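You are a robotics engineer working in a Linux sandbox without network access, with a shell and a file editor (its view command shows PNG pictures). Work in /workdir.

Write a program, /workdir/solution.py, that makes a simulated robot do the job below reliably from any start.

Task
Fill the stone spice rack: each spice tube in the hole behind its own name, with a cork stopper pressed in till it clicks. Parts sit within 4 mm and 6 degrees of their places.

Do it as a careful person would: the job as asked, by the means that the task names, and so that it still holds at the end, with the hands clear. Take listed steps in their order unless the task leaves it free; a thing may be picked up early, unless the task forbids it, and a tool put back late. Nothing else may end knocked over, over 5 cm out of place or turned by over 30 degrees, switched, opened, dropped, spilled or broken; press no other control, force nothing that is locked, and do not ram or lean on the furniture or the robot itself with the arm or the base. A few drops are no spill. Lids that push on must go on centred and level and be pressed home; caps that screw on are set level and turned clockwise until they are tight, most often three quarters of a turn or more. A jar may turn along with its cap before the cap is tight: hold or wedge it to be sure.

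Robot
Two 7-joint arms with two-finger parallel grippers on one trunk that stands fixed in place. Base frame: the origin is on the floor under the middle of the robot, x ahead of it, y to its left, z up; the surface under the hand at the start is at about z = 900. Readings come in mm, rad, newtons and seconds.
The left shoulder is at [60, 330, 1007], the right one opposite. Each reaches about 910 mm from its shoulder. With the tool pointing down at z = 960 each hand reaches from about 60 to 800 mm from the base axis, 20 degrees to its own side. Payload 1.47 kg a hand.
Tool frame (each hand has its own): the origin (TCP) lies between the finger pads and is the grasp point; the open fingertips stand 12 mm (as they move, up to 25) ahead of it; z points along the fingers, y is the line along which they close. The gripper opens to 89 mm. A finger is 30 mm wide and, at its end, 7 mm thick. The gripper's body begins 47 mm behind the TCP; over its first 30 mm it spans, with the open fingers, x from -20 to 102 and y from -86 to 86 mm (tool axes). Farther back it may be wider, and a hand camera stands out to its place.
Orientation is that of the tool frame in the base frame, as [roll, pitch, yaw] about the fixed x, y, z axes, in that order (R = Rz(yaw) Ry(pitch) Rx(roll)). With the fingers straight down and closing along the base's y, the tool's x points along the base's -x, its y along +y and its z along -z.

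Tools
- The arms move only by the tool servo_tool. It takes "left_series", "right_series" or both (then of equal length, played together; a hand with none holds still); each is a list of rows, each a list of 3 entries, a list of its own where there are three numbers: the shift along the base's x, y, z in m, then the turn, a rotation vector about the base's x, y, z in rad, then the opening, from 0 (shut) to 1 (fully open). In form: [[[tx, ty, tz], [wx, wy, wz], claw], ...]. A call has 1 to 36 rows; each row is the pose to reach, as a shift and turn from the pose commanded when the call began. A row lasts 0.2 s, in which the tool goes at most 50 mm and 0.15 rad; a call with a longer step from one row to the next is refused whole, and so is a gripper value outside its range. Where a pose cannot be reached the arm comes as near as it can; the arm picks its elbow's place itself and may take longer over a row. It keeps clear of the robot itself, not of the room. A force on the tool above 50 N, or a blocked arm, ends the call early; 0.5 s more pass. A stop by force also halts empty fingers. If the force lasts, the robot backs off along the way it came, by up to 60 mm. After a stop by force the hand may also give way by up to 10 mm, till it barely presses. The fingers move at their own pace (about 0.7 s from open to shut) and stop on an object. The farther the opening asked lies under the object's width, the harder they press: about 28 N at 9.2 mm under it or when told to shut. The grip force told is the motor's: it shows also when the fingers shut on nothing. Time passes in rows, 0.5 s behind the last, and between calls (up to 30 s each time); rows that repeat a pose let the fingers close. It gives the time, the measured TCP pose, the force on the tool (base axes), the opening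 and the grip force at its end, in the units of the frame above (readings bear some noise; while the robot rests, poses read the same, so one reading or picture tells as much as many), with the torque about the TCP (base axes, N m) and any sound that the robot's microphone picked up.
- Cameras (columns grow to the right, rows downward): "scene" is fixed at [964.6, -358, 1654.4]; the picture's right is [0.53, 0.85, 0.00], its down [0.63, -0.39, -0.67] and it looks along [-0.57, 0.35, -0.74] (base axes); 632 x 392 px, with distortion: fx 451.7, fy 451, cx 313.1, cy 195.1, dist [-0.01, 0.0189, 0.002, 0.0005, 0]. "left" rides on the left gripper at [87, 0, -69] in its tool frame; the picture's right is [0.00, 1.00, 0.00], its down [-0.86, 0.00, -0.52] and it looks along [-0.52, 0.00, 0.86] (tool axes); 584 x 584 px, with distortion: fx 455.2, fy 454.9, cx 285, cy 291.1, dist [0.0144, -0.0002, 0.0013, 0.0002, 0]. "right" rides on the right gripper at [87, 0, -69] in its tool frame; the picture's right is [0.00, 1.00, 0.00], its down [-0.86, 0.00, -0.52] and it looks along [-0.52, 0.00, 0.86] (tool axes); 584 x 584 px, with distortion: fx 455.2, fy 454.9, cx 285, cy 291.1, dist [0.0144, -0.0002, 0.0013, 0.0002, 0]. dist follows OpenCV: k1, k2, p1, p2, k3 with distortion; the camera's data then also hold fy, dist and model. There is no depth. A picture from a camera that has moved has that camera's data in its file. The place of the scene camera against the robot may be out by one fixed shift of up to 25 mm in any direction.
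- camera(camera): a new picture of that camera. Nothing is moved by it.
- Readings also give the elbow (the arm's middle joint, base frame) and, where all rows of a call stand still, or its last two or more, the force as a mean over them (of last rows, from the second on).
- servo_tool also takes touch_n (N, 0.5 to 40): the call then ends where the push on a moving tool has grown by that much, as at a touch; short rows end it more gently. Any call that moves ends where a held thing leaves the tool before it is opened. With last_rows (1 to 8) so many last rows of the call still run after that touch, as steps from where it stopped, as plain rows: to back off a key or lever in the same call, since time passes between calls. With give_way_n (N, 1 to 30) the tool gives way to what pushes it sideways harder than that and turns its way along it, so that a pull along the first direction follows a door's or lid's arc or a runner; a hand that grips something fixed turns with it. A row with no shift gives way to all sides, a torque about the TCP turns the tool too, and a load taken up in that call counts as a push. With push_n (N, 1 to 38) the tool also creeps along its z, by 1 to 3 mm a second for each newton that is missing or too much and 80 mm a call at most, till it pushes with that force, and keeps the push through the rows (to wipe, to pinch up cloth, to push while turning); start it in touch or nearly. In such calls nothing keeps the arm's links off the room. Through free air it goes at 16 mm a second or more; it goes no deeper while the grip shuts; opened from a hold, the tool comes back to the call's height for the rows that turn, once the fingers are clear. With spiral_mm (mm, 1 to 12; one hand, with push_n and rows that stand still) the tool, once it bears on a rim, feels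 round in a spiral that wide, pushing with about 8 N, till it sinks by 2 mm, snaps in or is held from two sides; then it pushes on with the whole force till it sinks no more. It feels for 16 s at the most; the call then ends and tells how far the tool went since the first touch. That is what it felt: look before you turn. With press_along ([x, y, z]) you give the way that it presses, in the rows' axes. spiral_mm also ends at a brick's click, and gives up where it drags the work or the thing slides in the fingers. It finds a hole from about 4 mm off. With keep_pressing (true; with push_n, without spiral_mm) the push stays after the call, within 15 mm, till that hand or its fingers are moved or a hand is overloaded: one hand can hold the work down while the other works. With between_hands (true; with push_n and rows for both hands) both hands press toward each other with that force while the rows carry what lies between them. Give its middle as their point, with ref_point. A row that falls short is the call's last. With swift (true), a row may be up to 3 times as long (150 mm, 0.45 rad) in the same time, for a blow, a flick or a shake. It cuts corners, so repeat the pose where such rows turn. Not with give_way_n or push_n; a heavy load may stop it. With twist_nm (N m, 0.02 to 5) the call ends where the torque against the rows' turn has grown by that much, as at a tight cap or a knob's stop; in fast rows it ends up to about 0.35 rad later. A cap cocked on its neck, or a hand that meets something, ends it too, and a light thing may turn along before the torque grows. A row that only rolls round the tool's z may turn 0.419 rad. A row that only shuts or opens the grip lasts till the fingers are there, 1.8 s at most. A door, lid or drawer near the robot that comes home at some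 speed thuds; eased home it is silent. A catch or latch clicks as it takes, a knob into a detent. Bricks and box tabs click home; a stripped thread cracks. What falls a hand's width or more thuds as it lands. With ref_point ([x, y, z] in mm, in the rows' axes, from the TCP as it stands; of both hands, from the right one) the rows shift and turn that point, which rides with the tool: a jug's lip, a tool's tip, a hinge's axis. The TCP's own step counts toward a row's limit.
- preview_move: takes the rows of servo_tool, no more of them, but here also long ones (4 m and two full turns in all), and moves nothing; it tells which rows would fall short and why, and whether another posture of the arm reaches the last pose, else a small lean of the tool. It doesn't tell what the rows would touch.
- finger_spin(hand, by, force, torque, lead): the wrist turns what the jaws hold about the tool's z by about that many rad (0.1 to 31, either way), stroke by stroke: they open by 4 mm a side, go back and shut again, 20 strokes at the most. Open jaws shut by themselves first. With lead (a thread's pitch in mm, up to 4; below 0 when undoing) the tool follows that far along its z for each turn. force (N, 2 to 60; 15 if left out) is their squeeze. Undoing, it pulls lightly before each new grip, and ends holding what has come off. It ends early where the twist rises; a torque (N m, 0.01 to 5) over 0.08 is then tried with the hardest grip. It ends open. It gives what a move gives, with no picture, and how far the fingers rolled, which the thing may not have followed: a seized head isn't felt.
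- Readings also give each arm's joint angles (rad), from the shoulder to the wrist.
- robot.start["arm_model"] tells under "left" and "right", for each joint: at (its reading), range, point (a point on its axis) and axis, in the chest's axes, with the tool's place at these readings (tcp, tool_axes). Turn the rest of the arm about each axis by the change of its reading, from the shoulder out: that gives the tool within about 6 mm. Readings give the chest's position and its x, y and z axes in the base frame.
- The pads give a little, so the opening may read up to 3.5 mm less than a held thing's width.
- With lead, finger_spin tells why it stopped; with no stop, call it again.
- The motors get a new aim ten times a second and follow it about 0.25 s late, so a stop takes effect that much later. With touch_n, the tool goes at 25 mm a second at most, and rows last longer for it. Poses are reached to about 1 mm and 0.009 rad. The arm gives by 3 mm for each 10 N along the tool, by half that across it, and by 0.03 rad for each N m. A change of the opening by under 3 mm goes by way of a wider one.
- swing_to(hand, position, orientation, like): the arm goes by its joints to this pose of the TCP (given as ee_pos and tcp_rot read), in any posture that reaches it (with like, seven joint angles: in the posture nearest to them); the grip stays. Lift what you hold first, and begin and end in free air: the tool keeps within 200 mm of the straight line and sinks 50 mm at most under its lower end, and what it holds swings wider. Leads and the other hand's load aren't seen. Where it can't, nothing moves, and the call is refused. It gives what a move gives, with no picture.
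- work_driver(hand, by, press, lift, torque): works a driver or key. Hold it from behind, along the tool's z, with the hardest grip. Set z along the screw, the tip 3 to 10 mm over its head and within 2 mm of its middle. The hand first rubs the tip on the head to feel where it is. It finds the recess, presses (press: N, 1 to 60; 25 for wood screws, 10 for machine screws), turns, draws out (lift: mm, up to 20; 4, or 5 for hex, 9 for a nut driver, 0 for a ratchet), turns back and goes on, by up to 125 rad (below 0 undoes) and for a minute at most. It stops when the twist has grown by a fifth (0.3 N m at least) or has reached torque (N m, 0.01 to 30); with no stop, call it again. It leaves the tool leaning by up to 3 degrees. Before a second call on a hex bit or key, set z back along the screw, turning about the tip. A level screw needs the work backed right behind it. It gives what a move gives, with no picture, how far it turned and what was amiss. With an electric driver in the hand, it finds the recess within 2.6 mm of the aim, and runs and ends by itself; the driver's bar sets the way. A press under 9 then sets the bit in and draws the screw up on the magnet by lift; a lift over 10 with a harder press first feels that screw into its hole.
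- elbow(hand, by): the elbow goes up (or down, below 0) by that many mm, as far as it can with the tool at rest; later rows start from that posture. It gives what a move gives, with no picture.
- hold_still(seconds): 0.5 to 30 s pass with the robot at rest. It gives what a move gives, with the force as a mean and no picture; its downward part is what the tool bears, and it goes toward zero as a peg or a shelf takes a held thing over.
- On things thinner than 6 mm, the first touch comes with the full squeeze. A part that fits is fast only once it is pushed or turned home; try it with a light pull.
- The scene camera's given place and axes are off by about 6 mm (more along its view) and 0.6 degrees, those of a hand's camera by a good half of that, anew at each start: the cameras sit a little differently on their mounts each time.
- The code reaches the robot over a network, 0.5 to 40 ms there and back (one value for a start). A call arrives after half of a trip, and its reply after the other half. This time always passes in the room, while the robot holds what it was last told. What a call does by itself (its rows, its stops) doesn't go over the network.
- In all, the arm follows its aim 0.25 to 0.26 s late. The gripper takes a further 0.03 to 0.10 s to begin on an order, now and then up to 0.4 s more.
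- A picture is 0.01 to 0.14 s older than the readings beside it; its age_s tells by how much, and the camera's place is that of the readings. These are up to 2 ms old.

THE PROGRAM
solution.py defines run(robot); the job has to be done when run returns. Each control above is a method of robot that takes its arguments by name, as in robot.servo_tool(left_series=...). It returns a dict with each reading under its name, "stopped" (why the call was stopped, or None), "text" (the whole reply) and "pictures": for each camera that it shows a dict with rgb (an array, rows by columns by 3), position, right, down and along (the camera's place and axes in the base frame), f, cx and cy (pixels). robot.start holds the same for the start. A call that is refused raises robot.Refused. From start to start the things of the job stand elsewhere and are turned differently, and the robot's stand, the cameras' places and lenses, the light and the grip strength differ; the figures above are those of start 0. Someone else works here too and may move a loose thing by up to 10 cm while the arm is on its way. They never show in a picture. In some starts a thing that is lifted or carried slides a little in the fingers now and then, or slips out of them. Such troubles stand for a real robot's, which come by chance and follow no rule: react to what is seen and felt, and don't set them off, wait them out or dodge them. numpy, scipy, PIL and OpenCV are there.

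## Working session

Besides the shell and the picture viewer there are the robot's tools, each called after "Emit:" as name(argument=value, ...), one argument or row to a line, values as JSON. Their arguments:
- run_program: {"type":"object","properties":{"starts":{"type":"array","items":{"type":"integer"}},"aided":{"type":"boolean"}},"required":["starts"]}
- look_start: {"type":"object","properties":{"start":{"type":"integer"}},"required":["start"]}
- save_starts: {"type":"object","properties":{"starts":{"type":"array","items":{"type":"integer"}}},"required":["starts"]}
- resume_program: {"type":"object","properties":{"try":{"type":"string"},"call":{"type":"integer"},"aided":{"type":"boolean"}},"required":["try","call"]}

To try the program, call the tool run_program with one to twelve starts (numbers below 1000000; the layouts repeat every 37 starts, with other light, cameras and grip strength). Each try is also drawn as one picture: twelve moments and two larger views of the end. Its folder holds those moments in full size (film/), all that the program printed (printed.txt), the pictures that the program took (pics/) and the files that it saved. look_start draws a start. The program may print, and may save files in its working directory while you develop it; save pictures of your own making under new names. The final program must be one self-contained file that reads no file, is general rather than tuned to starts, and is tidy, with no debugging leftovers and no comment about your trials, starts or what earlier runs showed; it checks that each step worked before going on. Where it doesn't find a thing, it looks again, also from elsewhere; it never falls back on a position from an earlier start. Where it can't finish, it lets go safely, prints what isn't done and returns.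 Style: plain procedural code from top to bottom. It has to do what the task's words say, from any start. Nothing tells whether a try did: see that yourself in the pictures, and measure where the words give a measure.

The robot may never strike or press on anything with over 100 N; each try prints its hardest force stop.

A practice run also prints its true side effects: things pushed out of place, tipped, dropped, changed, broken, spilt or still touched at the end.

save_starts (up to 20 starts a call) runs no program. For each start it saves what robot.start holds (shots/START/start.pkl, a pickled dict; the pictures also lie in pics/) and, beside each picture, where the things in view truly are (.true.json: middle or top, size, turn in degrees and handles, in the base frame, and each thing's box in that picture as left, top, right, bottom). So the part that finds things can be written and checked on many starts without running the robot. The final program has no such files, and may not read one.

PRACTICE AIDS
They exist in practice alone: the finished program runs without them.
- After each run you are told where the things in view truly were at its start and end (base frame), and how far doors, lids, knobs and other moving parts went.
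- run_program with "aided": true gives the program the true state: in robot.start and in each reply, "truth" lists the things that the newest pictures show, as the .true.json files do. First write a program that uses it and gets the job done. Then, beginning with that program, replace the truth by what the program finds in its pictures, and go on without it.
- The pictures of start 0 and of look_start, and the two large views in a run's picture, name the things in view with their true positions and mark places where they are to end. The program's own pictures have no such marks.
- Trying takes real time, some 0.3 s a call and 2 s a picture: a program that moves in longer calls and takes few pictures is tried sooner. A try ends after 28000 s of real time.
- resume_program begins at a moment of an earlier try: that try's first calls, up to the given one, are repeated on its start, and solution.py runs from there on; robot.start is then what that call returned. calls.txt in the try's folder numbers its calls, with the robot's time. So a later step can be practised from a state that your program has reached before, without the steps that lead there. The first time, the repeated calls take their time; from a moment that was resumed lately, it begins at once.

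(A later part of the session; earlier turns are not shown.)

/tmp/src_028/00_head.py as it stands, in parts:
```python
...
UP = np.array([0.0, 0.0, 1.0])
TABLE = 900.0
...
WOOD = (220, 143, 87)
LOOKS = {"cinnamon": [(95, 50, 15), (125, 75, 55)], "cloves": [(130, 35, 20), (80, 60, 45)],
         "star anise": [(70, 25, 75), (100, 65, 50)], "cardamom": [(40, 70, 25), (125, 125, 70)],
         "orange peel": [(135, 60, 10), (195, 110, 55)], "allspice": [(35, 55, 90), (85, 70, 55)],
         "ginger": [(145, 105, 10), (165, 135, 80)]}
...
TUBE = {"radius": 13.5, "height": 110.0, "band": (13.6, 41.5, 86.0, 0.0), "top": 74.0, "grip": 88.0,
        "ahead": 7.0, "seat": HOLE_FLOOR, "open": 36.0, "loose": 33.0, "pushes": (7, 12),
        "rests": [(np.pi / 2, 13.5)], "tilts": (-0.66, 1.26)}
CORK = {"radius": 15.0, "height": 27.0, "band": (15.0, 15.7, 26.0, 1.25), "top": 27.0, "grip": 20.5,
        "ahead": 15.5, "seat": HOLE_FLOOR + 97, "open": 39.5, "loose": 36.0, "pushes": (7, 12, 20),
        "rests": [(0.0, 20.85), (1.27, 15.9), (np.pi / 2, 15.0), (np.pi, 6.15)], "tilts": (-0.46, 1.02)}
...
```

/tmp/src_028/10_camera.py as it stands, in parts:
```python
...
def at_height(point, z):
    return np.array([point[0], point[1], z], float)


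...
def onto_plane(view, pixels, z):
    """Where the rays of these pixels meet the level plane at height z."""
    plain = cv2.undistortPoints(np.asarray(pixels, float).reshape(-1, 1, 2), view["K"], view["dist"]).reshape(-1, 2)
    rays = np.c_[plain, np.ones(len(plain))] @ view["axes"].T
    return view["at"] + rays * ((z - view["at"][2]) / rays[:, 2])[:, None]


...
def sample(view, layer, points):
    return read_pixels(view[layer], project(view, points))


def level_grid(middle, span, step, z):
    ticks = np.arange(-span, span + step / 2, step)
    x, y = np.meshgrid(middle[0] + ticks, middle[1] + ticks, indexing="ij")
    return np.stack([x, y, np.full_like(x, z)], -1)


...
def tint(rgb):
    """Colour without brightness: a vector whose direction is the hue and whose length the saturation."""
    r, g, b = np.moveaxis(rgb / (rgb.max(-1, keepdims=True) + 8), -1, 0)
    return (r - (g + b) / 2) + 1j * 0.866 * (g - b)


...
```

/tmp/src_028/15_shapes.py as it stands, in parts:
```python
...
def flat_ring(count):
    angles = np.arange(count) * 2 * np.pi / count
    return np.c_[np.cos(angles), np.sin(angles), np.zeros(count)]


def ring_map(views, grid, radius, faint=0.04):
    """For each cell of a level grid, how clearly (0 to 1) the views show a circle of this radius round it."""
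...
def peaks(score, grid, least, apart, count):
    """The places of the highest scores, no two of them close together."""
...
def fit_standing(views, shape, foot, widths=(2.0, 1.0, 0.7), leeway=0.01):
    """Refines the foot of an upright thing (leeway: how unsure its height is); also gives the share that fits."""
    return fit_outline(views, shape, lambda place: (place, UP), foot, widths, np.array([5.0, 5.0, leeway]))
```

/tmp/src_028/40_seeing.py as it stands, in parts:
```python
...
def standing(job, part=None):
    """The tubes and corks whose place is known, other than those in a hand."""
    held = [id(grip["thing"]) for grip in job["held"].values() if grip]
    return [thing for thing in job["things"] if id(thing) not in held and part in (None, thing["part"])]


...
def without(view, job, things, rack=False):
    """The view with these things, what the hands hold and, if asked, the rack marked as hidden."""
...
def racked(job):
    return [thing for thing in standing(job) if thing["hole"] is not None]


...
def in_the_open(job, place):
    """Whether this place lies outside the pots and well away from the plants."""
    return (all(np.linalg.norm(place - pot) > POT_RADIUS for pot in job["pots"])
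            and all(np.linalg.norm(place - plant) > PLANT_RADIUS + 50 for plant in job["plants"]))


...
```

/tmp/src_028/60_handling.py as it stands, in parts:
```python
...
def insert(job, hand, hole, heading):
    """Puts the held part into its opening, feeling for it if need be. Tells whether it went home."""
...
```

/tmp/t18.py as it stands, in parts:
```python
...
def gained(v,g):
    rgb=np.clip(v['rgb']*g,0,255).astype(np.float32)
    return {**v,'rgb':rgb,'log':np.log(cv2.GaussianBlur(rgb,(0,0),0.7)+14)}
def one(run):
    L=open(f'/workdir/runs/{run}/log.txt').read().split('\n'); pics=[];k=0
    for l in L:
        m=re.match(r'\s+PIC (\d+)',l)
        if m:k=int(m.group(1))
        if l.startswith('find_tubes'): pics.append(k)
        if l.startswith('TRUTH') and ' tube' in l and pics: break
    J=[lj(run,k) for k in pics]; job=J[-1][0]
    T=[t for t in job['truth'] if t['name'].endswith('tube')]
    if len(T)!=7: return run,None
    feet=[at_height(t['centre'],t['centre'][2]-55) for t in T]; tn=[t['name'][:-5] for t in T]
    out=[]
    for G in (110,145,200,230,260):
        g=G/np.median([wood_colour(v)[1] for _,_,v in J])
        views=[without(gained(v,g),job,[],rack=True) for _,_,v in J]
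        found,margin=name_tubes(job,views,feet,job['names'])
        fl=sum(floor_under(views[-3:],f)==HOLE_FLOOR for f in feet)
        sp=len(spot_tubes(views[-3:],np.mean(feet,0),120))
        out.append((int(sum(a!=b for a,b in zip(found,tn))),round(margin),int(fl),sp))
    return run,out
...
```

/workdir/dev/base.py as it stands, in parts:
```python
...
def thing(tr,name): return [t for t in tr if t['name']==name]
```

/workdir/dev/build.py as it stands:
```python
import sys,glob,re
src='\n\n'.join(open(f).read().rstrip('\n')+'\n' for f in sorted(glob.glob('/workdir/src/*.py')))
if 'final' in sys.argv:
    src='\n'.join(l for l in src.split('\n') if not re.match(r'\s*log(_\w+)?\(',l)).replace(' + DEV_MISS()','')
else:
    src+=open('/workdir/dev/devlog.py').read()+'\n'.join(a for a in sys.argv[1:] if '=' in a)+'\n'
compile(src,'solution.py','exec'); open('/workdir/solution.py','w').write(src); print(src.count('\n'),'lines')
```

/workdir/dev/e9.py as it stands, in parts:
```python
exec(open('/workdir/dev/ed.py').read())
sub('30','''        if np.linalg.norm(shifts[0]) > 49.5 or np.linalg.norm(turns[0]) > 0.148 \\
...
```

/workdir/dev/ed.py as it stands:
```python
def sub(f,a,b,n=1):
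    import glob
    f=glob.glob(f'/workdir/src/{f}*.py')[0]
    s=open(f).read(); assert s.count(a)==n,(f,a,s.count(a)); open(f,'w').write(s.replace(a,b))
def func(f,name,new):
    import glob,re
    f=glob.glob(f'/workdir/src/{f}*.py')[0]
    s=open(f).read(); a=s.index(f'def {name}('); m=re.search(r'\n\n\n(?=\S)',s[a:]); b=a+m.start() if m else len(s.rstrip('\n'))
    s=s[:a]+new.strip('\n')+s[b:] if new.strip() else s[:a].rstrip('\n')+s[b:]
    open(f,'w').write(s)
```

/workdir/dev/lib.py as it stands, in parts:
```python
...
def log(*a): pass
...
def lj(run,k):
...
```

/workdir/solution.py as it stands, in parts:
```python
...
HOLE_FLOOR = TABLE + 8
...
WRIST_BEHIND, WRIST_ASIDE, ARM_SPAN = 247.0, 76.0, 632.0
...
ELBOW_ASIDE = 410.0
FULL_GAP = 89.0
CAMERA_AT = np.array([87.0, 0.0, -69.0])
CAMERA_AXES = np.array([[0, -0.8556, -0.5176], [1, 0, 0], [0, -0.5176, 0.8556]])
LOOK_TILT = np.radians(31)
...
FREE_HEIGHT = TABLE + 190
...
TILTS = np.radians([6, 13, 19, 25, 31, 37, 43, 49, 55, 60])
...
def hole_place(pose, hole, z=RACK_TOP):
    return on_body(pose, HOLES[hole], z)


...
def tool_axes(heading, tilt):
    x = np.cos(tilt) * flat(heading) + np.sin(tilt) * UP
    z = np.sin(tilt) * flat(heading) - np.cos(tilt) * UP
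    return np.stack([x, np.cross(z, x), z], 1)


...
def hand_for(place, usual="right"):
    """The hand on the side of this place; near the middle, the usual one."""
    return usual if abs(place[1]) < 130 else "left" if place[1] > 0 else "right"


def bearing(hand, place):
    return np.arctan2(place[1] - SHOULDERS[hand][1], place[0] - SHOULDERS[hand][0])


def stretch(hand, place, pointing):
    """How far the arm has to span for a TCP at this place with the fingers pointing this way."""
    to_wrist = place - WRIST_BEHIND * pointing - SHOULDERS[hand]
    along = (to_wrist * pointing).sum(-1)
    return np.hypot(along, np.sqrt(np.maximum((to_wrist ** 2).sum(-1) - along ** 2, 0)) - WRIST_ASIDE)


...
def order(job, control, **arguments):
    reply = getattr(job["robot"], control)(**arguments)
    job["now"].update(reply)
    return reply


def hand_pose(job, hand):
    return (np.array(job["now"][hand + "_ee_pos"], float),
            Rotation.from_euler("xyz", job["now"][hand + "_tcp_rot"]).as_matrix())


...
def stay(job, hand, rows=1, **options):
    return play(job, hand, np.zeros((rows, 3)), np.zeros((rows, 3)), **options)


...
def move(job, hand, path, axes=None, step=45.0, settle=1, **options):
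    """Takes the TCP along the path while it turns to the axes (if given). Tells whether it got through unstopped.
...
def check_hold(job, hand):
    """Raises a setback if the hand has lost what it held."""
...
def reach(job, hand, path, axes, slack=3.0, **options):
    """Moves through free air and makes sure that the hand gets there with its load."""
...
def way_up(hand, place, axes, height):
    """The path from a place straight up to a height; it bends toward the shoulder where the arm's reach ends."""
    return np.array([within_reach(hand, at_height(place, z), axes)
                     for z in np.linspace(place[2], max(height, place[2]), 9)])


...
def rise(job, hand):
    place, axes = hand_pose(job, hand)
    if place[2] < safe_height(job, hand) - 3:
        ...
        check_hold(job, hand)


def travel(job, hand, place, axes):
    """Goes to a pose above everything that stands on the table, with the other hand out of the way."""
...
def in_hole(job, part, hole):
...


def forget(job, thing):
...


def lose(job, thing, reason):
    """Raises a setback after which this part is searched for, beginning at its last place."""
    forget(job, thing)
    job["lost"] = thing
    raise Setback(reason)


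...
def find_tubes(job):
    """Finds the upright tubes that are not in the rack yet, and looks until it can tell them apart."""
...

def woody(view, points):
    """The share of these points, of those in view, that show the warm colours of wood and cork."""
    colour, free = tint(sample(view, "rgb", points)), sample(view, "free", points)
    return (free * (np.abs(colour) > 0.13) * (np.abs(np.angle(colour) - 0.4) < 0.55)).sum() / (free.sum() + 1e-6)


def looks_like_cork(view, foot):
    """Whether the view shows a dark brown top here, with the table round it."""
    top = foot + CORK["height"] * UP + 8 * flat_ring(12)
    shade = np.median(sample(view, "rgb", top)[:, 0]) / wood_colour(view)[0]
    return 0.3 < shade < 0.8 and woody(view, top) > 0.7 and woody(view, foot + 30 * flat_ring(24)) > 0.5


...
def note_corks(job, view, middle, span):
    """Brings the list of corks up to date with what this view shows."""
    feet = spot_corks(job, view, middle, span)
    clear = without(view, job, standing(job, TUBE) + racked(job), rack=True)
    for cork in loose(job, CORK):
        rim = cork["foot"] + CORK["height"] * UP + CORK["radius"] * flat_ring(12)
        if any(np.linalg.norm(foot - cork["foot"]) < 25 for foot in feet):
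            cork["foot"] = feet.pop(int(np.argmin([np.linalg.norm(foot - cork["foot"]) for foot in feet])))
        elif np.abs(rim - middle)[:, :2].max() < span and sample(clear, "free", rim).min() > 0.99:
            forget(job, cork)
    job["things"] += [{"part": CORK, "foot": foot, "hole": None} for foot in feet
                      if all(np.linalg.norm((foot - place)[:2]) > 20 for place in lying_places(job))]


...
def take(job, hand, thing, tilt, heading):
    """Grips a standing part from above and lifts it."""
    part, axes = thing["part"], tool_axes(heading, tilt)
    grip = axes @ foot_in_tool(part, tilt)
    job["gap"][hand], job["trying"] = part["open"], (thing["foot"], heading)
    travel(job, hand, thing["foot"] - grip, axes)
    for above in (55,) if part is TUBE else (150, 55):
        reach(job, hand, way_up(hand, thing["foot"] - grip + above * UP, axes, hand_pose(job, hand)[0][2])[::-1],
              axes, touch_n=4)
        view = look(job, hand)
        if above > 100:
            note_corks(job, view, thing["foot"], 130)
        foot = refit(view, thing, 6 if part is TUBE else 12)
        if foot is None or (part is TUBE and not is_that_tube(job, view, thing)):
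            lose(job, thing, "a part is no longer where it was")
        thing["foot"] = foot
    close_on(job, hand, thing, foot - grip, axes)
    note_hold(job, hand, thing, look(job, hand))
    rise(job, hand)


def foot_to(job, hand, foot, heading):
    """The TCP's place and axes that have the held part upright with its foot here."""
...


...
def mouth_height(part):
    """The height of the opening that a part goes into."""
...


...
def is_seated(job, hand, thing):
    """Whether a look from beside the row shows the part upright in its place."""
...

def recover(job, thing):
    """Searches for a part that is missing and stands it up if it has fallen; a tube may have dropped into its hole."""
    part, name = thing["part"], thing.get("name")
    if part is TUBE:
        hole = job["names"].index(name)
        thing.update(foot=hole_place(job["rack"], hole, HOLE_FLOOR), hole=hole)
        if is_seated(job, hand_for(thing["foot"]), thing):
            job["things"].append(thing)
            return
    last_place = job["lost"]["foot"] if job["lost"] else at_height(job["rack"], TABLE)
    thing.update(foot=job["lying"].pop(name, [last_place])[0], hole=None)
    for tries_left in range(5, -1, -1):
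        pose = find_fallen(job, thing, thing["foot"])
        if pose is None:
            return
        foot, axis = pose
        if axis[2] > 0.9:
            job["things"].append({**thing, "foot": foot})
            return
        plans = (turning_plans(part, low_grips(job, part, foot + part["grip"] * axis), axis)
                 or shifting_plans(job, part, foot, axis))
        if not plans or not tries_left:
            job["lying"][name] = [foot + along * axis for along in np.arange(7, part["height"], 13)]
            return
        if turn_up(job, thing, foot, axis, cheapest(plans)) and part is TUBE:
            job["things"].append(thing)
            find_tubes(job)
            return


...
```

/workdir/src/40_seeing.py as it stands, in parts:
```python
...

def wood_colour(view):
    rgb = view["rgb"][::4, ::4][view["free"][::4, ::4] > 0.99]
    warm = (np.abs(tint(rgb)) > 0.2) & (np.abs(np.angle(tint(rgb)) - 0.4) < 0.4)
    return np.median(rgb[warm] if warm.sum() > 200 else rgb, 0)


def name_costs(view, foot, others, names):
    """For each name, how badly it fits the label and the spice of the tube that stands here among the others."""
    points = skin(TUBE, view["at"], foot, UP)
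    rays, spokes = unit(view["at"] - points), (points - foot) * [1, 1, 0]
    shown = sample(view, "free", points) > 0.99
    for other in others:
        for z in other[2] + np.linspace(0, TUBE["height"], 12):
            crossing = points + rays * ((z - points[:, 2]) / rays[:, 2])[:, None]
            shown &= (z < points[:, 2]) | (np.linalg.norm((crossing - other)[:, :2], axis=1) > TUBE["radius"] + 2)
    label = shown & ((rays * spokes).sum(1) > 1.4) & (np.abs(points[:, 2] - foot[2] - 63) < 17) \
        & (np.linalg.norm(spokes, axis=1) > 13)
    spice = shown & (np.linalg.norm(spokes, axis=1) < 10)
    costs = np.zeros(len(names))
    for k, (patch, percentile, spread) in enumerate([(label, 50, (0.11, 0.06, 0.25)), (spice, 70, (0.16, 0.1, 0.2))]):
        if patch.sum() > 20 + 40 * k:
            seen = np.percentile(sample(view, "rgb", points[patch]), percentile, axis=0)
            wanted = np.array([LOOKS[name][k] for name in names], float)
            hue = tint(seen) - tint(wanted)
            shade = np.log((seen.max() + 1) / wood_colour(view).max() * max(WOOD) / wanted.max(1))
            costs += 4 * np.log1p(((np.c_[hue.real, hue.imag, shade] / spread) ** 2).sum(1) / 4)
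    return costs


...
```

```bash
cd /workdir && python - <<'E'
exec(open('dev/ed.py').read())
func('40','wood_colour','''
def wood_colour(view):
    rgb = view["rgb"][::4, ::4][view["free"][::4, ::4] > 0.99]
    warm = (np.abs(tint(rgb)) > 0.2) & (np.abs(np.angle(tint(rgb)) - 0.55) < 0.55)
    return np.median(rgb[warm] if warm.sum() > 200 else rgb, 0)


def exposure(view):
    """How bright the table shows compared with WOOD; its green tells where its red is at the camera's limit."""
    red, green, _ = wood_colour(view)
    return max(red / WOOD[0], green / WOOD[1] * (red > 245))
''')
sub('40','''            wanted = np.array([LOOKS[name][k] for name in names], float)
            hue = tint(seen) - tint(wanted)
            shade = np.log((seen.max() + 1) / wood_colour(view).max() * max(WOOD) / wanted.max(1))
''','''            wanted = np.minimum(exposure(view) * np.array([LOOKS[name][k] for name in names]), 255)
            hue, shade = tint(seen) - tint(wanted), np.log((seen.max() + 1) / wanted.max(1))
''')
E
sed -i 's/for G in (110,145,200,230,260)/for G in (110,200,230,260)/; s/; *sp=len.*//; s/^        sp=len.*/        sp=0/' /tmp/t18.py; time python /tmp/t18.py 2>&1 | tail -40
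```

```text
021_start407 [(0, 16, 7, 0), (0, 12, 7, 0), (0, 11, 7, 0), (0, 11, 7, 0)]
021_start409 [(0, 18, 7, 0), (0, 17, 7, 0), (0, 14, 7, 0), (0, 14, 7, 0)]
021_start411 [(0, 18, 7, 0), (0, 16, 7, 0), (0, 14, 7, 0), (0, 15, 7, 0)]
021_start415 [(0, 23, 7, 0), (0, 22, 7, 0), (0, 20, 7, 0), (0, 21, 7, 0)]
021_start417 [(0, 17, 7, 0), (0, 16, 7, 0), (0, 13, 7, 0), (0, 8, 7, 0)]
021_start419 [(0, 19, 7, 0), (0, 16, 7, 0), (0, 14, 7, 0), (0, 15, 7, 0)]
021_start421 [(0, 32, 7, 0), (0, 27, 7, 0), (0, 18, 7, 0), (0, 14, 7, 0)]
021_start423 [(0, 22, 7, 0), (0, 16, 7, 0), (0, 14, 7, 0), (0, 13, 7, 0)]
021_start425 [(0, 32, 7, 0), (0, 25, 7, 0), (0, 20, 7, 0), (0, 18, 7, 0)]
021_start431 [(0, 16, 7, 0), (0, 14, 7, 0), (0, 14, 7, 0), (0, 15, 7, 0)]
021_start435 [(0, 27, 7, 0), (0, 23, 7, 0), (0, 17, 7, 0), (0, 14, 7, 0)]
021_start441 [(0, 15, 7, 0), (0, 12, 7, 0), (0, 10, 7, 0), (0, 11, 7, 0)]
022_start445 [(0, 29, 7, 0), (0, 25, 7, 0), (0, 20, 7, 0), (0, 18, 7, 0)]
022_start447 [(0, 29, 7, 0), (0, 25, 7, 0), (0, 19, 7, 0), (0, 17, 7, 0)]
022_start448 [(0, 16, 7, 0), (0, 12, 7, 0), (0, 10, 7, 0), (0, 11, 7, 0)]
022_start451 [(0, 25, 7, 0), (0, 21, 7, 0), (0, 18, 7, 0), (0, 14, 7, 0)]
022_start452 [(0, 22, 7, 0), (0, 22, 7, 0), (0, 20, 7, 0), (0, 21, 7, 0)]
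022_start454 [(0, 18, 7, 0), (0, 14, 7, 0), (0, 11, 7, 0), (0, 3, 7, 0)]
022_start457 [(0, 22, 7, 0), (0, 17, 7, 0), (0, 15, 7, 0), (0, 16, 7, 0)]
022_start459 [(0, 30, 7, 0), (0, 25, 7, 0), (0, 20, 7, 0), (0, 18, 7, 0)]
022_start463 [(0, 18, 7, 0), (0, 13, 7, 0), (0, 10, 7, 0), (0, 10, 7, 0)]
022_start467 [(0, 30, 7, 0), (0, 25, 7, 0), (0, 20, 7, 0), (0, 18, 7, 0)]
022_start471 [(0, 68, 7, 0), (0, 59, 7, 0), (0, 50, 7, 0), (0, 39, 7, 0)]
022_start477 [(0, 19, 7, 0), (0, 18, 7, 0), (0, 14, 7, 0), (0, 11, 7, 0)]
025_start481 [(0, 14, 7, 0), (0, 12, 7, 0), (0, 10, 7, 0), (0, 11, 7, 0)]
025_start484 [(0, 52, 7, 0), (0, 46, 7, 0), (0, 38, 7, 0), (0, 34, 7, 0)]
025_start489 [(0, 24, 7, 0), (0, 23, 7, 0), (0, 22, 7, 0), (0, 22, 7, 0)]
025_start491 [(0, 17, 7, 0), (0, 14, 7, 0), (0, 11, 7, 0), (0, 11, 7, 0)]
025_start494 [(0, 12, 7, 0), (0, 7, 7, 0), (0, 5, 7, 0), (0, 6, 7, 0)]
025_start496 [(0, 26, 7, 0), (0, 20, 7, 0), (0, 16, 7, 0), (0, 14, 7, 0)]
025_start499 [(0, 34, 7, 0), (0, 31, 7, 0), (0, 26, 7, 0), (0, 22, 7, 0)]
025_start503 [(0, 17, 7, 0), (0, 13, 7, 0), (0, 11, 7, 0), (0, 11, 7, 0)]
025_start505 [(0, 28, 7, 0), (0, 25, 7, 0), (0, 24, 7, 0), (0, 26, 7, 0)]
025_start508 [(0, 21, 7, 0), (0, 17, 7, 0), (0, 14, 7, 0), (0, 12, 7, 0)]
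025_start511 [(0, 13, 7, 0), (0, 9, 7, 0), (0, 6, 7, 0), (0, 6, 7, 0)]
025_start515 [(0, 15, 7, 0), (0, 11, 7, 0), (0, 10, 7, 0), (0, 11, 7, 0)]
real	0m57.245s
user	1m49.695s
sys	0m2.334s
```

```bash
cd /workdir && cat > /tmp/t19.py <<'E'
import sys; sys.path.insert(0,'/workdir/dev'); sys.path.insert(0,'/tmp')
from lib import *
from t18 import gained
import re,os
from multiprocessing import Pool
def wd(view,points,lo,hi,sat,satb):
    rgb=sample(view,"rgb",points); colour,free=tint(rgb),sample(view,'free',points); a=np.angle(colour)
    return (free*(np.abs(colour)>np.where(rgb[:,0]>250,satb,sat))*(a>lo)*(a<hi)).sum()/(free.sum()+1e-6)
def one(run):
    L=open(f'/workdir/runs/{run}/log.txt').read().split('\n'); pics=[];k=0
    for l in L:
        m=re.match(r'\s+PIC (\d+)',l)
        if m:k=int(m.group(1))
        if l.startswith('looks_like_cork') and k not in pics: pics.append(k)
    rows=[]
    for k in pics[:3]+pics[3::3]:
        job,hand,v0=lj(run,k)
        T=[t['centre'] for t in job['truth'] if t['name'].endswith('stopper') and t['tilt']<5 and t['centre'][2]<930]
        mid=onto_plane(v0,[292,292],TABLE)[0]; span=340 if v0['at'][2]>1300 else 130
        for G in (0,110,200,250):
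            v=gained(v0,G/wood_colour(v0)[1]) if G else v0
            v=without(v,job,standing(job,TUBE)+racked(job),rack=True)
            grid=level_grid(mid,span,1.25,TABLE+26)
            for top in peaks(ring_map([v],grid,15),grid,0.45,26,14):
                foot,share=fit_standing([v],CORK['band'],at_height(top,TABLE))
                if share<=0.4: continue
                d=min([np.linalg.norm(foot[:2]-t[:2]) for t in T] or [99])
                tp=foot+27*UP+8*flat_ring(12); ar=foot+30*flat_ring(24)
                c=np.median(sample(v,'rgb',tp),0); w=wood_colour(v)
                rows.append((run,k,G,d,share,c[0]/w[0],c[1]/w[1],c[0]/exposure(v)/WOOD[0],wd(v,tp,-.15,.95,.13,.13),wd(v,ar,-.15,.95,.13,.13),wd(v,ar,-.15,1.15,.13,.07),*foot[:2],in_the_open(job,foot)))
    return rows
runs=[os.path.basename(d) for d in sorted(glob.glob('/workdir/runs/02[125]*')) if os.path.exists(d+'/log.txt')]
if __name__=='__main__':
  with Pool(2) as p: R=sum(p.map(one,runs),[])
  pickle.dump(R,open('/tmp/corks.pkl','wb'))
E
time python /tmp/t19.py; python - <<'E'
import pickle,numpy as np
np.set_printoptions(suppress=True,precision=2,linewidth=200)
R=pickle.load(open('/tmp/corks.pkl','rb'))
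for G in (0,110,200,250):
    A=np.array([r[3:] for r in R if r[2]==G],float); t=A[:,0]<4
    print(G,t.sum(),(~t).sum()); print(np.percentile(A[t,1:8],[0,1,50,99,100],axis=0))
for r in R:
    if r[3]>=4 and r[2] in(0,250): print(r[:3],np.array(r[3:],float))
E
```

```text
0 776 85
[[0.4  0.34 0.28 0.34 1.   0.96 0.96]
 [0.58 0.41 0.34 0.41 1.   1.   1.  ]
 [0.82 0.52 0.46 0.51 1.   1.   1.  ]
 [0.96 0.69 0.66 0.67 1.   1.   1.  ]
 [1.   0.73 0.73 0.73 1.   1.   1.  ]]
110 775 80
[[0.43 0.34 0.28 0.34 1.   0.96 0.96]
 [0.57 0.41 0.34 0.41 1.   1.   1.  ]
 [0.82 0.52 0.46 0.52 1.   1.   1.  ]
 [0.96 0.69 0.66 0.69 1.   1.   1.  ]
 [1.   0.73 0.73 0.73 1.   1.   1.  ]]
200 775 80
[[0.46 0.38 0.28 0.31 1.   0.17 1.  ]
 [0.57 0.48 0.35 0.39 1.   0.66 1.  ]
 [0.82 0.6  0.46 0.5  1.   1.   1.  ]
 [0.96 0.8  0.67 0.66 1.   1.   1.  ]
 [1.   0.86 0.74 0.71 1.   1.   1.  ]]
250 775 76
[[0.47 0.48 0.29 0.32 1.   0.   0.17]
 [0.58 0.59 0.35 0.41 1.   0.   0.62]
 [0.81 0.75 0.48 0.52 1.   0.37 1.  ]
 [0.96 1.   0.71 0.69 1.   1.   1.  ]
 [1.   1.   0.77 0.72 1.   1.   1.  ]]
('021_start407', 78, 0) [  14.36    0.44    0.38    0.3     0.38    1.      1.      1.    380.92 -259.18    1.  ]
('021_start407', 78, 250) [  14.89    0.44    0.55    0.29    0.37    1.      0.4     1.    380.79 -258.6     1.  ]
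('021_start409', 17, 0) [   7.94    0.58    0.36    0.26    0.36    1.      1.      1.    736.06 -286.68    1.  ]
('021_start409', 17, 250) [   7.3     0.62    0.54    0.29    0.36    1.      0.87    1.    736.71 -286.65    1.  ]
('021_start409', 59, 0) [   5.15    0.5     0.45    0.38    0.45    1.      1.      1.    544.56 -332.13    1.  ]
('021_start409', 59, 250) [   5.04    0.48    0.63    0.38    0.43    1.      0.71    1.    544.8  -332.04    1.  ]
('021_start415', 18, 0) [   6.19    0.58    0.51    0.42    0.51    1.      1.      1.    729.88 -274.06    1.  ]
('021_start415', 18, 250) [   6.15    0.59    0.66    0.44    0.46    1.      0.85    1.    729.92 -274.07    1.  ]
('021_start415', 63, 0) [   7.92    0.48    0.51    0.5     0.51    1.      1.      1.    499.87 -252.69    1.  ]
('021_start415', 63, 250) [   7.63    0.46    0.71    0.51    0.48    1.      0.58    0.92  499.6  -252.81    1.  ]
('021_start419', 17, 0) [   4.86    0.57    0.62    0.55    0.62    1.      1.      1.    494.41 -130.47    1.  ]
('021_start419', 17, 250) [   4.68    0.53    0.93    0.6     0.68    1.      0.39    1.    494.13 -130.47    1.  ]
('021_start419', 57, 0) [   9.03    0.45    0.45    0.42    0.43    1.      1.      1.    474.18 -348.      1.  ]
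('021_start419', 57, 250) [   8.77    0.46    0.64    0.43    0.43    1.      0.83    1.    474.06 -348.23    1.  ]
('021_start419', 63, 0) [   5.61    0.7     0.47    0.41    0.47    1.      1.      1.    716.51 -262.65    1.  ]
('021_start419', 63, 250) [   5.64    0.68    0.69    0.43    0.48    1.      0.53    1.    716.51 -262.59    1.  ]
('021_start419', 126, 0) [  99.      0.46    0.34    0.25    0.34    1.      1.      1.    837.94 -261.92    1.  ]
('021_start419', 126, 250) [  99.      0.43    0.51    0.28    0.37    1.      0.75    1.    837.48 -261.35    1.  ]
('021_start421', 57, 0) [  15.11    0.64    0.36    0.26    0.36    1.      1.      1.    622.6  -275.03    1.  ]
('021_start421', 57, 250) [  15.03    0.55    0.54    0.27    0.37    1.      0.6     1.    622.69 -275.06    1.  ]
('021_start421', 63, 0) [  11.9     0.52    0.43    0.36    0.43    1.      1.      1.    639.31 -275.91    1.  ]
('021_start421', 63, 250) [  11.66    0.5     0.66    0.39    0.48    1.      0.21    0.87  638.91 -275.95    1.  ]
('021_start421', 81, 0) [  16.61    0.54    0.34    0.26    0.32    1.      1.      1.    439.84 -252.83    1.  ]
('021_start421', 81, 250) [  16.51    0.56    0.48    0.26    0.33    1.      0.68    1.    439.88 -253.07    1.  ]
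('021_start425', 60, 0) [   5.62    0.5     0.46    0.39    0.46    1.      1.      1.    607.38 -201.14    1.  ]
('021_start425', 60, 0) [   5.91    0.66    0.42    0.34    0.42    1.      1.      1.    598.1  -115.44    1.  ]
('021_start425', 60, 250) [   5.61    0.51    0.69    0.39    0.46    1.      0.87    1.    607.39 -200.94    1.  ]
('021_start425', 60, 250) [   5.91    0.69    0.64    0.34    0.43    1.      1.      1.    598.05 -115.4     1.  ]
('021_start431', 53, 0) [   4.7     0.45    0.53    0.45    0.49    1.      1.      1.    706.77 -332.59    1.  ]
('021_start431', 53, 250) [   4.49    0.46    0.74    0.46    0.51    1.      0.92    1.    706.88 -332.77    1.  ]
('021_start431', 77, 0) [  12.61    0.53    0.62    0.57    0.62    1.      1.      1.    589.07 -446.24    1.  ]
('021_start431', 77, 250) [  12.47    0.48    0.89    0.59    0.6     1.      0.17    0.17  588.99 -446.35    1.  ]
('021_start435', 78, 250) [ 133.15    0.4     0.27    0.18    0.18    1.      0.46    1.    428.2  -167.18    1.  ]
('021_start441', 16, 0) [   5.26    0.61    0.65    0.69    0.65    1.      1.      1.    489.74 -450.3     1.  ]
('021_start441', 16, 250) [   5.      0.56    0.98    0.73    0.68    1.      0.      1.    489.7  -450.63    1.  ]
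('021_start441', 17, 0) [   8.54    0.49    0.48    0.37    0.48    1.      1.      1.    722.   -196.01    1.  ]
('021_start441', 17, 250) [   7.9     0.46    0.69    0.4     0.48    1.      1.      1.    722.93 -196.52    1.  ]
('021_start441', 53, 0) [   6.15    0.56    0.5     0.43    0.5     1.      1.      1.    548.13 -268.24    1.  ]
('021_start441', 53, 0) [  81.81    0.5     0.3     0.26    0.3     1.      0.67    0.67  339.55 -152.78    1.  ]
('021_start441', 53, 250) [   5.77    0.44    0.71    0.45    0.48    1.      0.67    1.    548.38 -268.54    1.  ]
('021_start441', 53, 250) [  82.35    0.41    0.43    0.26    0.29    1.      0.67    0.67  338.94 -152.94    1.  ]
('021_start441', 59, 0) [  10.49    0.73    0.      0.      0.      1.      1.      1.    456.4  -286.13    1.  ]
('021_start441', 59, 0) [ 239.73    0.47    0.05    0.05    0.05    0.67    0.29    0.29  279.7  -139.32    1.  ]
('021_start441', 59, 250) [ 239.61    0.53    0.07    0.06    0.05    0.67    0.36    0.36  279.45 -139.8     1.  ]
('021_start441', 59, 250) [  10.1     0.59    0.      0.      0.      1.      0.54    1.    456.71 -286.39    1.  ]
('022_start445', 18, 0) [  10.99    0.69    0.43    0.3     0.43    1.      1.      1.    717.31 -156.73    1.  ]
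('022_start445', 18, 250) [  10.28    0.68    0.52    0.3     0.35    1.      1.      1.    717.89 -156.32    1.  ]
('022_start445', 61, 0) [  19.55    0.58    0.47    0.37    0.47    1.      1.      1.    492.53 -255.79    1.  ]
('022_start445', 61, 0) [   9.49    0.79    0.31    0.26    0.31    0.      1.      1.    542.49 -198.25    1.  ]
('022_start445', 61, 250) [  19.62    0.54    0.7     0.39    0.48    1.      0.76    1.    492.38 -255.14    1.  ]
('022_start447', 18, 0) [   7.12    0.56    0.51    0.41    0.51    1.      1.      1.    710.79 -122.47    1.  ]
('022_start447', 18, 250) [   7.08    0.53    0.73    0.42    0.5     1.      0.67    1.    711.25 -123.12    1.  ]
('022_start448', 186, 0) [  99.      0.51    0.71    0.74    0.68    1.      1.      1.    729.06 -387.78    1.  ]
('022_start448', 186, 250) [  99.      0.5     0.92    0.79    0.64    0.58    0.92    1.    729.23 -388.03    1.  ]
('022_start448', 208, 0) [  99.      0.48    0.72    0.75    0.72    1.      1.      1.    728.95 -388.73    1.  ]
('022_start448', 208, 250) [  99.      0.52    0.89    0.8     0.63    0.5     0.92    1.    728.8  -388.47    1.  ]
('022_start452', 17, 0) [  14.42    0.71    0.36    0.24    0.36    1.      1.      1.    484.65 -452.28    1.  ]
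('022_start452', 17, 250) [  14.37    0.79    0.52    0.25    0.36    1.      0.      1.    484.73 -452.45    1.  ]
('022_start452', 18, 0) [   7.21    0.55    0.53    0.43    0.53    1.      1.      1.    728.97 -273.41    1.  ]
('022_start452', 18, 250) [   6.94    0.53    0.74    0.44    0.5     1.      0.56    1.    729.24 -273.46    1.  ]
('022_start452', 176, 0) [   7.5     0.64    0.47    0.38    0.47    1.      1.      1.    858.79 -293.93    1.  ]
('022_start452', 176, 250) [   7.35    0.63    0.68    0.39    0.46    1.      0.74    1.    858.96 -293.9     1.  ]
('022_start454', 58, 0) [  11.12    0.46    0.45    0.37    0.45    1.      1.      1.    691.18 -291.23    1.  ]
('022_start454', 58, 250) [  11.      0.55    0.68    0.39    0.46    1.      0.75    1.    691.27 -291.32    1.  ]
('022_start459', 18, 0) [   7.48    0.5     0.42    0.32    0.42    1.      1.      1.    724.01 -173.65    1.  ]
('022_start459', 18, 250) [   7.28    0.6     0.51    0.28    0.35    1.      0.62    1.    724.38 -174.01    1.  ]
('022_start459', 130, 0) [   4.85    0.51    0.4     0.32    0.4     1.      1.      1.    568.03 -141.78    1.  ]
('022_start459', 130, 250) [   4.66    0.49    0.56    0.34    0.39    1.      1.      1.    567.94 -141.62    1.  ]
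('022_start463', 91, 250) [  99.2     0.43    0.95    0.64    0.65    0.67    0.17    1.    397.83 -246.36    1.  ]
('022_start463', 113, 0) [ 218.78    0.52    0.88    0.89    0.81    1.      1.      1.    392.78 -246.85    1.  ]
('022_start463', 113, 250) [ 219.32    0.54    1.      0.89    0.67    1.      0.5     1.    392.3  -246.44    1.  ]
('022_start471', 94, 0) [   4.07    0.49    0.54    0.45    0.54    1.      1.      1.    627.4  -339.75    1.  ]
('022_start471', 94, 250) [   4.11    0.46    0.78    0.46    0.53    1.      0.25    1.    627.92 -339.97    1.  ]
('022_start477', 60, 250) [   8.01    0.4     0.75    0.52    0.51    1.      0.37    1.    629.27 -341.09    1.  ]
('022_start477', 79, 0) [   7.71    0.43    0.49    0.47    0.49    1.      1.      1.    532.   -368.77    1.  ]
('022_start477', 79, 250) [  10.88    0.44    0.82    0.51    0.56    1.      0.21    1.    592.78 -483.49    1.  ]
('022_start477', 79, 250) [   7.23    0.42    0.73    0.49    0.5     1.      0.57    1.    531.46 -368.75    1.  ]
('025_start481', 17, 0) [   6.11    0.62    0.43    0.38    0.41    1.      1.      1.    396.55 -135.56    1.  ]
('025_start481', 17, 250) [   5.93    0.67    0.62    0.4     0.43    1.      0.08    1.    396.38 -135.48    1.  ]
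('025_start481', 102, 0) [ 101.98    0.46    0.05    0.04    0.05    0.81    0.49    0.49  295.4  -211.82    1.  ]
('025_start481', 102, 250) [ 101.93    0.43    0.07    0.04    0.05    0.83    0.5     0.5   295.28 -212.08    1.  ]
('025_start481', 135, 0) [  12.06    0.51    0.54    0.43    0.5     1.      1.      1.    401.36 -139.17    1.  ]
('025_start481', 135, 250) [  12.13    0.49    0.75    0.44    0.51    1.      0.53    1.    401.4  -139.24    1.  ]
('025_start481', 164, 0) [121.15   0.56   0.06   0.02   0.06   0.67   0.75   0.75 329.87  53.47   1.  ]
('025_start481', 164, 250) [120.86   0.61   0.09   0.02   0.06   0.75   0.29   0.71 330.16  53.55   1.  ]
('025_start484', 21, 0) [   7.08    0.56    0.47    0.38    0.45    1.      1.      1.    711.03 -122.81    1.  ]
('025_start484', 21, 250) [   6.88    0.52    0.68    0.39    0.46    1.      0.83    1.    711.4  -123.01    1.  ]
('025_start484', 65, 0) [ 12.04   0.49   0.41   0.31   0.38   1.     1.     1.   555.61 -78.96   1.  ]
('025_start484', 65, 250) [ 12.12   0.53   0.58   0.31   0.38   1.     1.     1.   555.66 -79.04   1.  ]
('025_start484', 129, 0) [  89.92    0.54    0.58    0.56    0.58    1.      1.      1.    510.61 -168.44    1.  ]
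('025_start484', 129, 250) [  89.83    0.56    0.85    0.58    0.59    0.67    0.      1.    510.63 -168.3     1.  ]
('025_start484', 149, 0) [  12.53    0.52    0.45    0.36    0.45    1.      1.      1.    615.74 -198.49    1.  ]
('025_start484', 149, 250) [  12.45    0.52    0.66    0.35    0.44    1.      0.21    1.    615.61 -198.57    1.  ]
('025_start484', 181, 0) [ 99.     0.42   0.41   0.57   0.41   0.58   0.33   0.33 556.99 374.75   1.  ]
('025_start484', 181, 0) [ 99.     0.43   0.42   0.6    0.42   0.42   0.17   0.17 505.3  407.36   1.  ]
('025_start484', 181, 0) [ 99.     0.58   0.43   0.6    0.43   0.67   0.07   0.07 497.21 359.53   1.  ]
('025_start484', 181, 0) [ 99.     0.42   0.13   0.18   0.13   0.52   0.13   0.13 513.14 456.88   1.  ]
('025_start484', 181, 250) [ 99.     0.47   0.66   0.62   0.44   0.67   0.     0.   496.53 359.31   1.  ]
('025_start489', 19, 0) [   6.24    0.5     0.47    0.39    0.47    1.      1.      1.    729.88 -273.77    1.  ]
('025_start489', 19, 250) [   5.97    0.61    0.66    0.4     0.44    1.      0.74    1.    730.09 -274.15    1.  ]
('025_start491', 108, 0) [  11.27    0.45    0.43    0.33    0.43    1.      1.      1.    720.17 -414.82    1.  ]
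('025_start491', 108, 250) [  11.18    0.43    0.6     0.35    0.41    1.      0.5     1.    720.25 -414.88    1.  ]
('025_start494', 17, 0) [  12.33    0.72    0.1     0.07    0.1     1.      1.      1.    736.88 -220.24    1.  ]
('025_start494', 17, 250) [  12.13    0.61    0.08    0.04    0.05    1.      0.81    1.    737.07 -220.18    1.  ]
('025_start494', 73, 0) [  36.96    0.49    0.72    0.75    0.7     1.      1.      1.    537.12 -264.39    1.  ]
('025_start494', 73, 250) [  36.9     0.54    0.96    0.77    0.65    0.58    0.54    1.    536.98 -264.36    1.  ]
('025_start494', 108, 0) [  10.52    0.57    0.47    0.38    0.47    1.      1.      1.    684.63 -367.79    1.  ]
('025_start494', 108, 0) [ 187.36    0.46    0.97    0.99    0.97    1.      1.      1.    681.08 -568.39    0.  ]
('025_start494', 108, 250) [  10.38    0.44    0.66    0.39    0.45    1.      0.79    1.    684.76 -367.73    1.  ]
('025_start494', 160, 0) [ 140.98    0.55    0.35    0.29    0.35    1.      1.      1.    646.08 -495.58    1.  ]
('025_start494', 160, 250) [ 141.06    0.54    0.53    0.3     0.36    1.      0.25    0.87  646.07 -495.67    1.  ]
('025_start494', 191, 0) [ 99.     0.43   0.51   0.75   0.51   0.17   0.42   0.42 598.27 203.86   1.  ]
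('025_start494', 221, 0) [ 99.     0.44   0.51   0.76   0.51   0.17   0.42   0.42 598.14 203.9    0.  ]
('025_start494', 221, 0) [ 99.     0.4    0.36   0.52   0.36   0.14   0.35   0.35 536.02 201.88   0.  ]
('025_start494', 231, 0) [ 99.     0.44   0.52   0.75   0.52   0.17   0.37   0.37 537.18 200.7    0.  ]
('025_start494', 231, 0) [ 99.     0.4    0.51   0.74   0.51   0.     0.04   0.04 577.65 247.46   0.  ]
('025_start494', 231, 0) [ 99.     0.44   0.51   0.74   0.51   0.08   0.37   0.37 598.32 204.48   0.  ]
('025_start494', 231, 0) [ 99.     0.42   0.52   0.75   0.52   0.     0.37   0.37 515.95 243.41   0.  ]
('025_start496', 17, 0) [  6.64   0.53   0.68   0.52   0.59   1.     1.     1.   607.61 -51.63   1.  ]
('025_start496', 17, 250) [  6.51   0.51   0.88   0.54   0.61   1.     0.62   1.   607.65 -51.51   1.  ]
('025_start496', 18, 0) [   8.4     0.57    0.56    0.45    0.56    1.      1.      1.    717.85 -234.04    1.  ]
('025_start496', 18, 0) [  14.46    0.53    0.      0.      0.      1.      1.      1.    718.76 -178.7     1.  ]
('025_start496', 18, 250) [   8.36    0.58    0.76    0.46    0.52    1.      0.44    1.    717.93 -234.17    1.  ]
('025_start496', 18, 250) [  13.31    0.44    0.      0.      0.      1.      0.44    1.    719.19 -177.13    1.  ]
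('025_start496', 72, 0) [  11.25    0.49    0.52    0.43    0.49    1.      1.      1.    715.75 -227.38    1.  ]
('025_start496', 72, 0) [   8.53    0.44    0.61    0.57    0.57    1.      1.      1.    587.15 -288.47    1.  ]
('025_start496', 72, 250) [   5.69    0.42    0.89    0.62    0.62    1.      0.42    1.    587.39 -291.32    1.  ]
('025_start496', 72, 250) [  10.85    0.49    0.74    0.45    0.51    1.      0.5     1.    716.04 -227.7     1.  ]
('025_start496', 118, 0) [ 11.41   0.8    0.54   0.45   0.54   1.     1.     1.   627.36 -64.52   1.  ]
('025_start496', 118, 250) [ 11.32   0.69   0.8    0.46   0.54   1.     0.5    1.   627.34 -64.39   1.  ]
('025_start496', 183, 0) [ 28.26   0.43   0.43   0.17   0.43   1.     1.     1.   626.27 -30.98   1.  ]
('025_start496', 183, 250) [ 28.76   0.43   0.23   0.06   0.16   0.8    0.75   1.   625.37 -30.2    1.  ]
('025_start496', 201, 0) [ 48.12   0.6    0.99   0.7    0.86   1.     1.     1.   634.6  -12.83   1.  ]
('025_start496', 201, 250) [ 48.26   0.56   1.     0.73   0.67   0.67   0.87   1.   634.66 -12.71   1.  ]
('025_start499', 17, 0) [   7.71    0.62    0.45    0.35    0.45    1.      1.      1.    489.53 -125.37    1.  ]
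('025_start499', 17, 250) [   7.71    0.68    0.66    0.37    0.47    1.      0.36    1.    489.62 -125.28    1.  ]
('025_start499', 80, 0) [   8.38    0.51    0.43    0.34    0.41    1.      1.      1.    604.63 -201.44    1.  ]
('025_start499', 80, 0) [   6.69    0.67    0.4     0.31    0.39    1.      1.      1.    597.62 -116.05    1.  ]
('025_start499', 80, 250) [   8.37    0.45    0.62    0.35    0.42    1.      0.96    1.    604.63 -201.33    1.  ]
('025_start499', 80, 250) [   6.57    0.66    0.58    0.32    0.4     1.      1.      1.    597.54 -115.82    1.  ]
('025_start499', 298, 250) [ 298.88    0.5     0.15    0.11    0.1     1.      0.55    1.    323.34 -127.32    1.  ]
('025_start503', 76, 250) [   4.99    0.48    0.74    0.41    0.5     1.      0.61    1.    626.55 -265.74    1.  ]
('025_start503', 138, 0) [ 122.32    0.52    0.71    0.57    0.65    1.      1.      1.    579.78 -352.66    1.  ]
('025_start503', 138, 250) [ 122.46    0.55    0.98    0.58    0.66    0.67    0.21    1.    579.78 -352.27    1.  ]
('025_start505', 96, 0) [   4.14    0.4     0.45    0.38    0.45    1.      1.      1.    643.91 -292.58    1.  ]
('025_start505', 96, 0) [ 128.28    0.42    0.1     0.1     0.1     1.      1.      1.    425.49 -190.13    1.  ]
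('025_start505', 96, 0) [ 124.53    0.51    0.75    0.79    0.75    1.      1.      1.    530.89 -167.98    1.  ]
('025_start505', 96, 250) [   4.16    0.46    0.65    0.39    0.44    1.      0.54    1.    643.89 -292.66    1.  ]
('025_start505', 96, 250) [ 128.24    0.45    0.15    0.1     0.1     1.      0.5     1.    425.5  -190.18    1.  ]
('025_start505', 136, 0) [ 248.5     0.42    0.36    0.26    0.36    1.      1.      1.    487.35 -371.44    1.  ]
('025_start508', 90, 0) [   4.17    0.46    0.62    0.45    0.53    1.      1.      1.    627.5  -339.89    1.  ]
('025_start508', 90, 250) [   4.15    0.48    0.79    0.47    0.54    1.      0.46    1.    627.46 -339.85    1.  ]
('025_start511', 77, 0) [  12.79    0.42    0.44    0.34    0.44    1.      1.      1.    427.79 -274.97    1.  ]
('025_start511', 95, 0) [   5.05    0.46    0.47    0.39    0.47    1.      1.      1.    419.64 -277.01    1.  ]
('025_start511', 95, 250) [   4.94    0.48    0.67    0.4     0.45    1.      0.9     1.    419.54 -276.95    1.  ]
('025_start511', 123, 0) [  99.      0.49    0.37    0.28    0.37    1.      1.      1.    491.11 -231.51    1.  ]
('025_start511', 123, 250) [  99.      0.55    0.56    0.3     0.38    1.      0.79    1.    490.87 -231.64    1.  ]
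('025_start515', 17, 0) [   9.08    0.56    0.21    0.15    0.21    1.      1.      1.    721.17 -195.11    1.  ]
('025_start515', 17, 250) [   8.89    0.56    0.33    0.16    0.23    1.      0.75    1.    721.46 -195.45    1.  ]
('025_start515', 97, 0) [   5.25    0.45    0.52    0.42    0.52    1.      1.      1.    549.13 -268.45    1.  ]
('025_start515', 97, 250) [   5.16    0.43    0.75    0.45    0.52    1.      0.48    1.    549.17 -268.55    1.  ]
real	2m28.407s
user	4m27.601s
sys	0m11.756s
```

```bash
cd /workdir && python - <<'E'
exec(open('dev/ed.py').read())
func('40','woody','''
def woody(view, points):
    """The share of these points, of those in view, that show the warm colours of wood and cork, which glare pales."""
    rgb, free = sample(view, "rgb", points), sample(view, "free", points)
    warm = (np.abs(tint(rgb)) > np.where(rgb[:, 0] > 250, 0.07, 0.13)) & (np.abs(np.angle(tint(rgb)) - 0.5) < 0.65)
    return free @ warm / (free.sum() + 1e-6)
''')
sub('40','[:, 0]) / wood_colour(view)[0]','[:, 0]) / (exposure(view) * WOOD[0])')
sub('40','''        elif np.abs(rim - middle)[:, :2].max() < span and sample(clear, "free", rim).min() > 0.99:
''','''        elif np.abs(rim - middle)[:, :2].max() < span and sample(clear, "free", rim).min() > 0.99 \\
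                and fit_standing([clear], CORK["band"], cork["foot"])[1] < 0.65:
''')
sub('40','''def lose(job, thing, reason):''','''def record(job, thing):
    forget(job, thing)
    job["things"].append(thing)


def lose(job, thing, reason):''')
sub('60','''        thing["foot"] = foot
        log_truth''','''        thing["foot"] = foot
        record(job, thing)
        log_truth''')
sub('60','''def recover(job, thing):
    """Searches for a part that is missing and stands it up if it has fallen; a tube may have dropped into its hole."""
    part, name = thing["part"], thing.get("name")
    if part is TUBE:
        hole = job["names"].index(name)
        thing.update(foot=hole_place(job["rack"], hole, HOLE_FLOOR), hole=hole)
        if is_seated(job, hand_for(thing["foot"]), thing):
            job["things"].append(thing)
            return
''','''def press_cork(job, hand, foot):
    """Feels with the shut fingertips whether a cork sits on the tube here, and presses it home. Tells if one does."""
    top = foot + CORK["height"] * UP
    choices = [tool_axes(bearing(hand, foot), tilt) for tilt in TILTS[2:]]
    axes = min(choices, key=lambda axes: max(stretch(hand, top + 70 * UP, axes[:, 2]), ARM_SPAN - 15))
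    place, job["gap"][hand] = top - axes @ FINGER_EDGE, 0
    travel(job, hand, place, axes)
    reach(job, hand, way_up(hand, place + 22 * UP, axes, FREE_HEIGHT)[::-1], axes, touch_n=4)
    there = not move(job, hand, place - 6 * UP, step=2.5, touch_n=3)
    if there:
        move(job, hand, place - 14 * UP, step=2.5, touch_n=CORK["pushes"][-1])
    log("press_cork", there, hand_pose(job, hand)[0] - place)
    rise(job, hand)
    job["gap"][hand] = CORK["open"]
    return there


def found_in_rack(job, thing):
    """Whether a missing part has dropped into its place: a tube into its hole, a cork onto a tube near its loss."""
    part = thing["part"]
    holes = [job["names"].index(thing["name"])] if part is TUBE else [
        tube["hole"] for tube in racked(job) if not in_hole(job, CORK, tube["hole"])
        and not (job["lost"] and np.linalg.norm((tube["foot"] - job["lost"]["foot"])[:2]) > 35)]
    for hole in holes:
        thing.update(foot=hole_place(job["rack"], hole, part["seat"]), hole=hole)
        hand = hand_for(thing["foot"], job["working"] or "right")
        if (part is TUBE or press_cork(job, hand, thing["foot"])) and is_seated(job, hand, thing):
            record(job, thing)
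            return True
    return False


def recover(job, thing):
    """Searches for a part that is missing and stands it up if it has fallen."""
    part, name = thing["part"], thing.get("name")
    if name not in job["lying"] and found_in_rack(job, thing):
        return
''')
sub('60','''            job["things"].append({**thing, "foot": foot})''','''            record(job, {**thing, "foot": foot})''')
sub('60','''            job["things"].append(thing)
            find_tubes(job)''','''            record(job, thing)
            find_tubes(job)''')
sub('00','''FULL_GAP = 89.0
''','''FULL_GAP = 89.0
FINGER_EDGE = np.array([-15.0, 0.0, 24.4])
''')
E
cat >> dev/devlog.py <<'E'
LETGO = ()
_insert = insert
def insert(job, hand, hole, heading):
    _N["ins"] = _N.get("ins", 0) + 1
    if _N["ins"] in LETGO:
        part = job["held"][hand]["part"]; up = (3, 12)[LETGO.index(_N["ins"]) % 2]
        reach(job, hand, *foot_to(job, hand, hole_place(job["rack"], hole, mouth_height(part) + up), heading), settle=2, touch_n=4)
        order(job, "servo_tool", **{hand + "_series": [[[0, 0, 0], [0, 0, 0], 0.42]] * 3})
        order(job, "servo_tool", **{hand + "_series": [[[0, 0, 0.03], [0, 0, 0], 0.42]] * 2})
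        stay(job, hand); log("LETGO", up); check_hold(job, hand)
    return _insert(job, hand, hole, heading)
E
python dev/build.py 'LETGO=(9,11,13)'; grep -n "def held_tilt" -A4 solution.py | head -8
```

```text
2055 lines
1561:def held_tilt(job, hand, otherwise=LOOK_TILT):
1562-    """The tilt at which the held part is upright; for an empty hand, the other tilt given."""
1563-    held = job["held"][hand]
1564-    return np.arctan2(held["axis"][0], -held["axis"][2]) if held else otherwise
1565-
```

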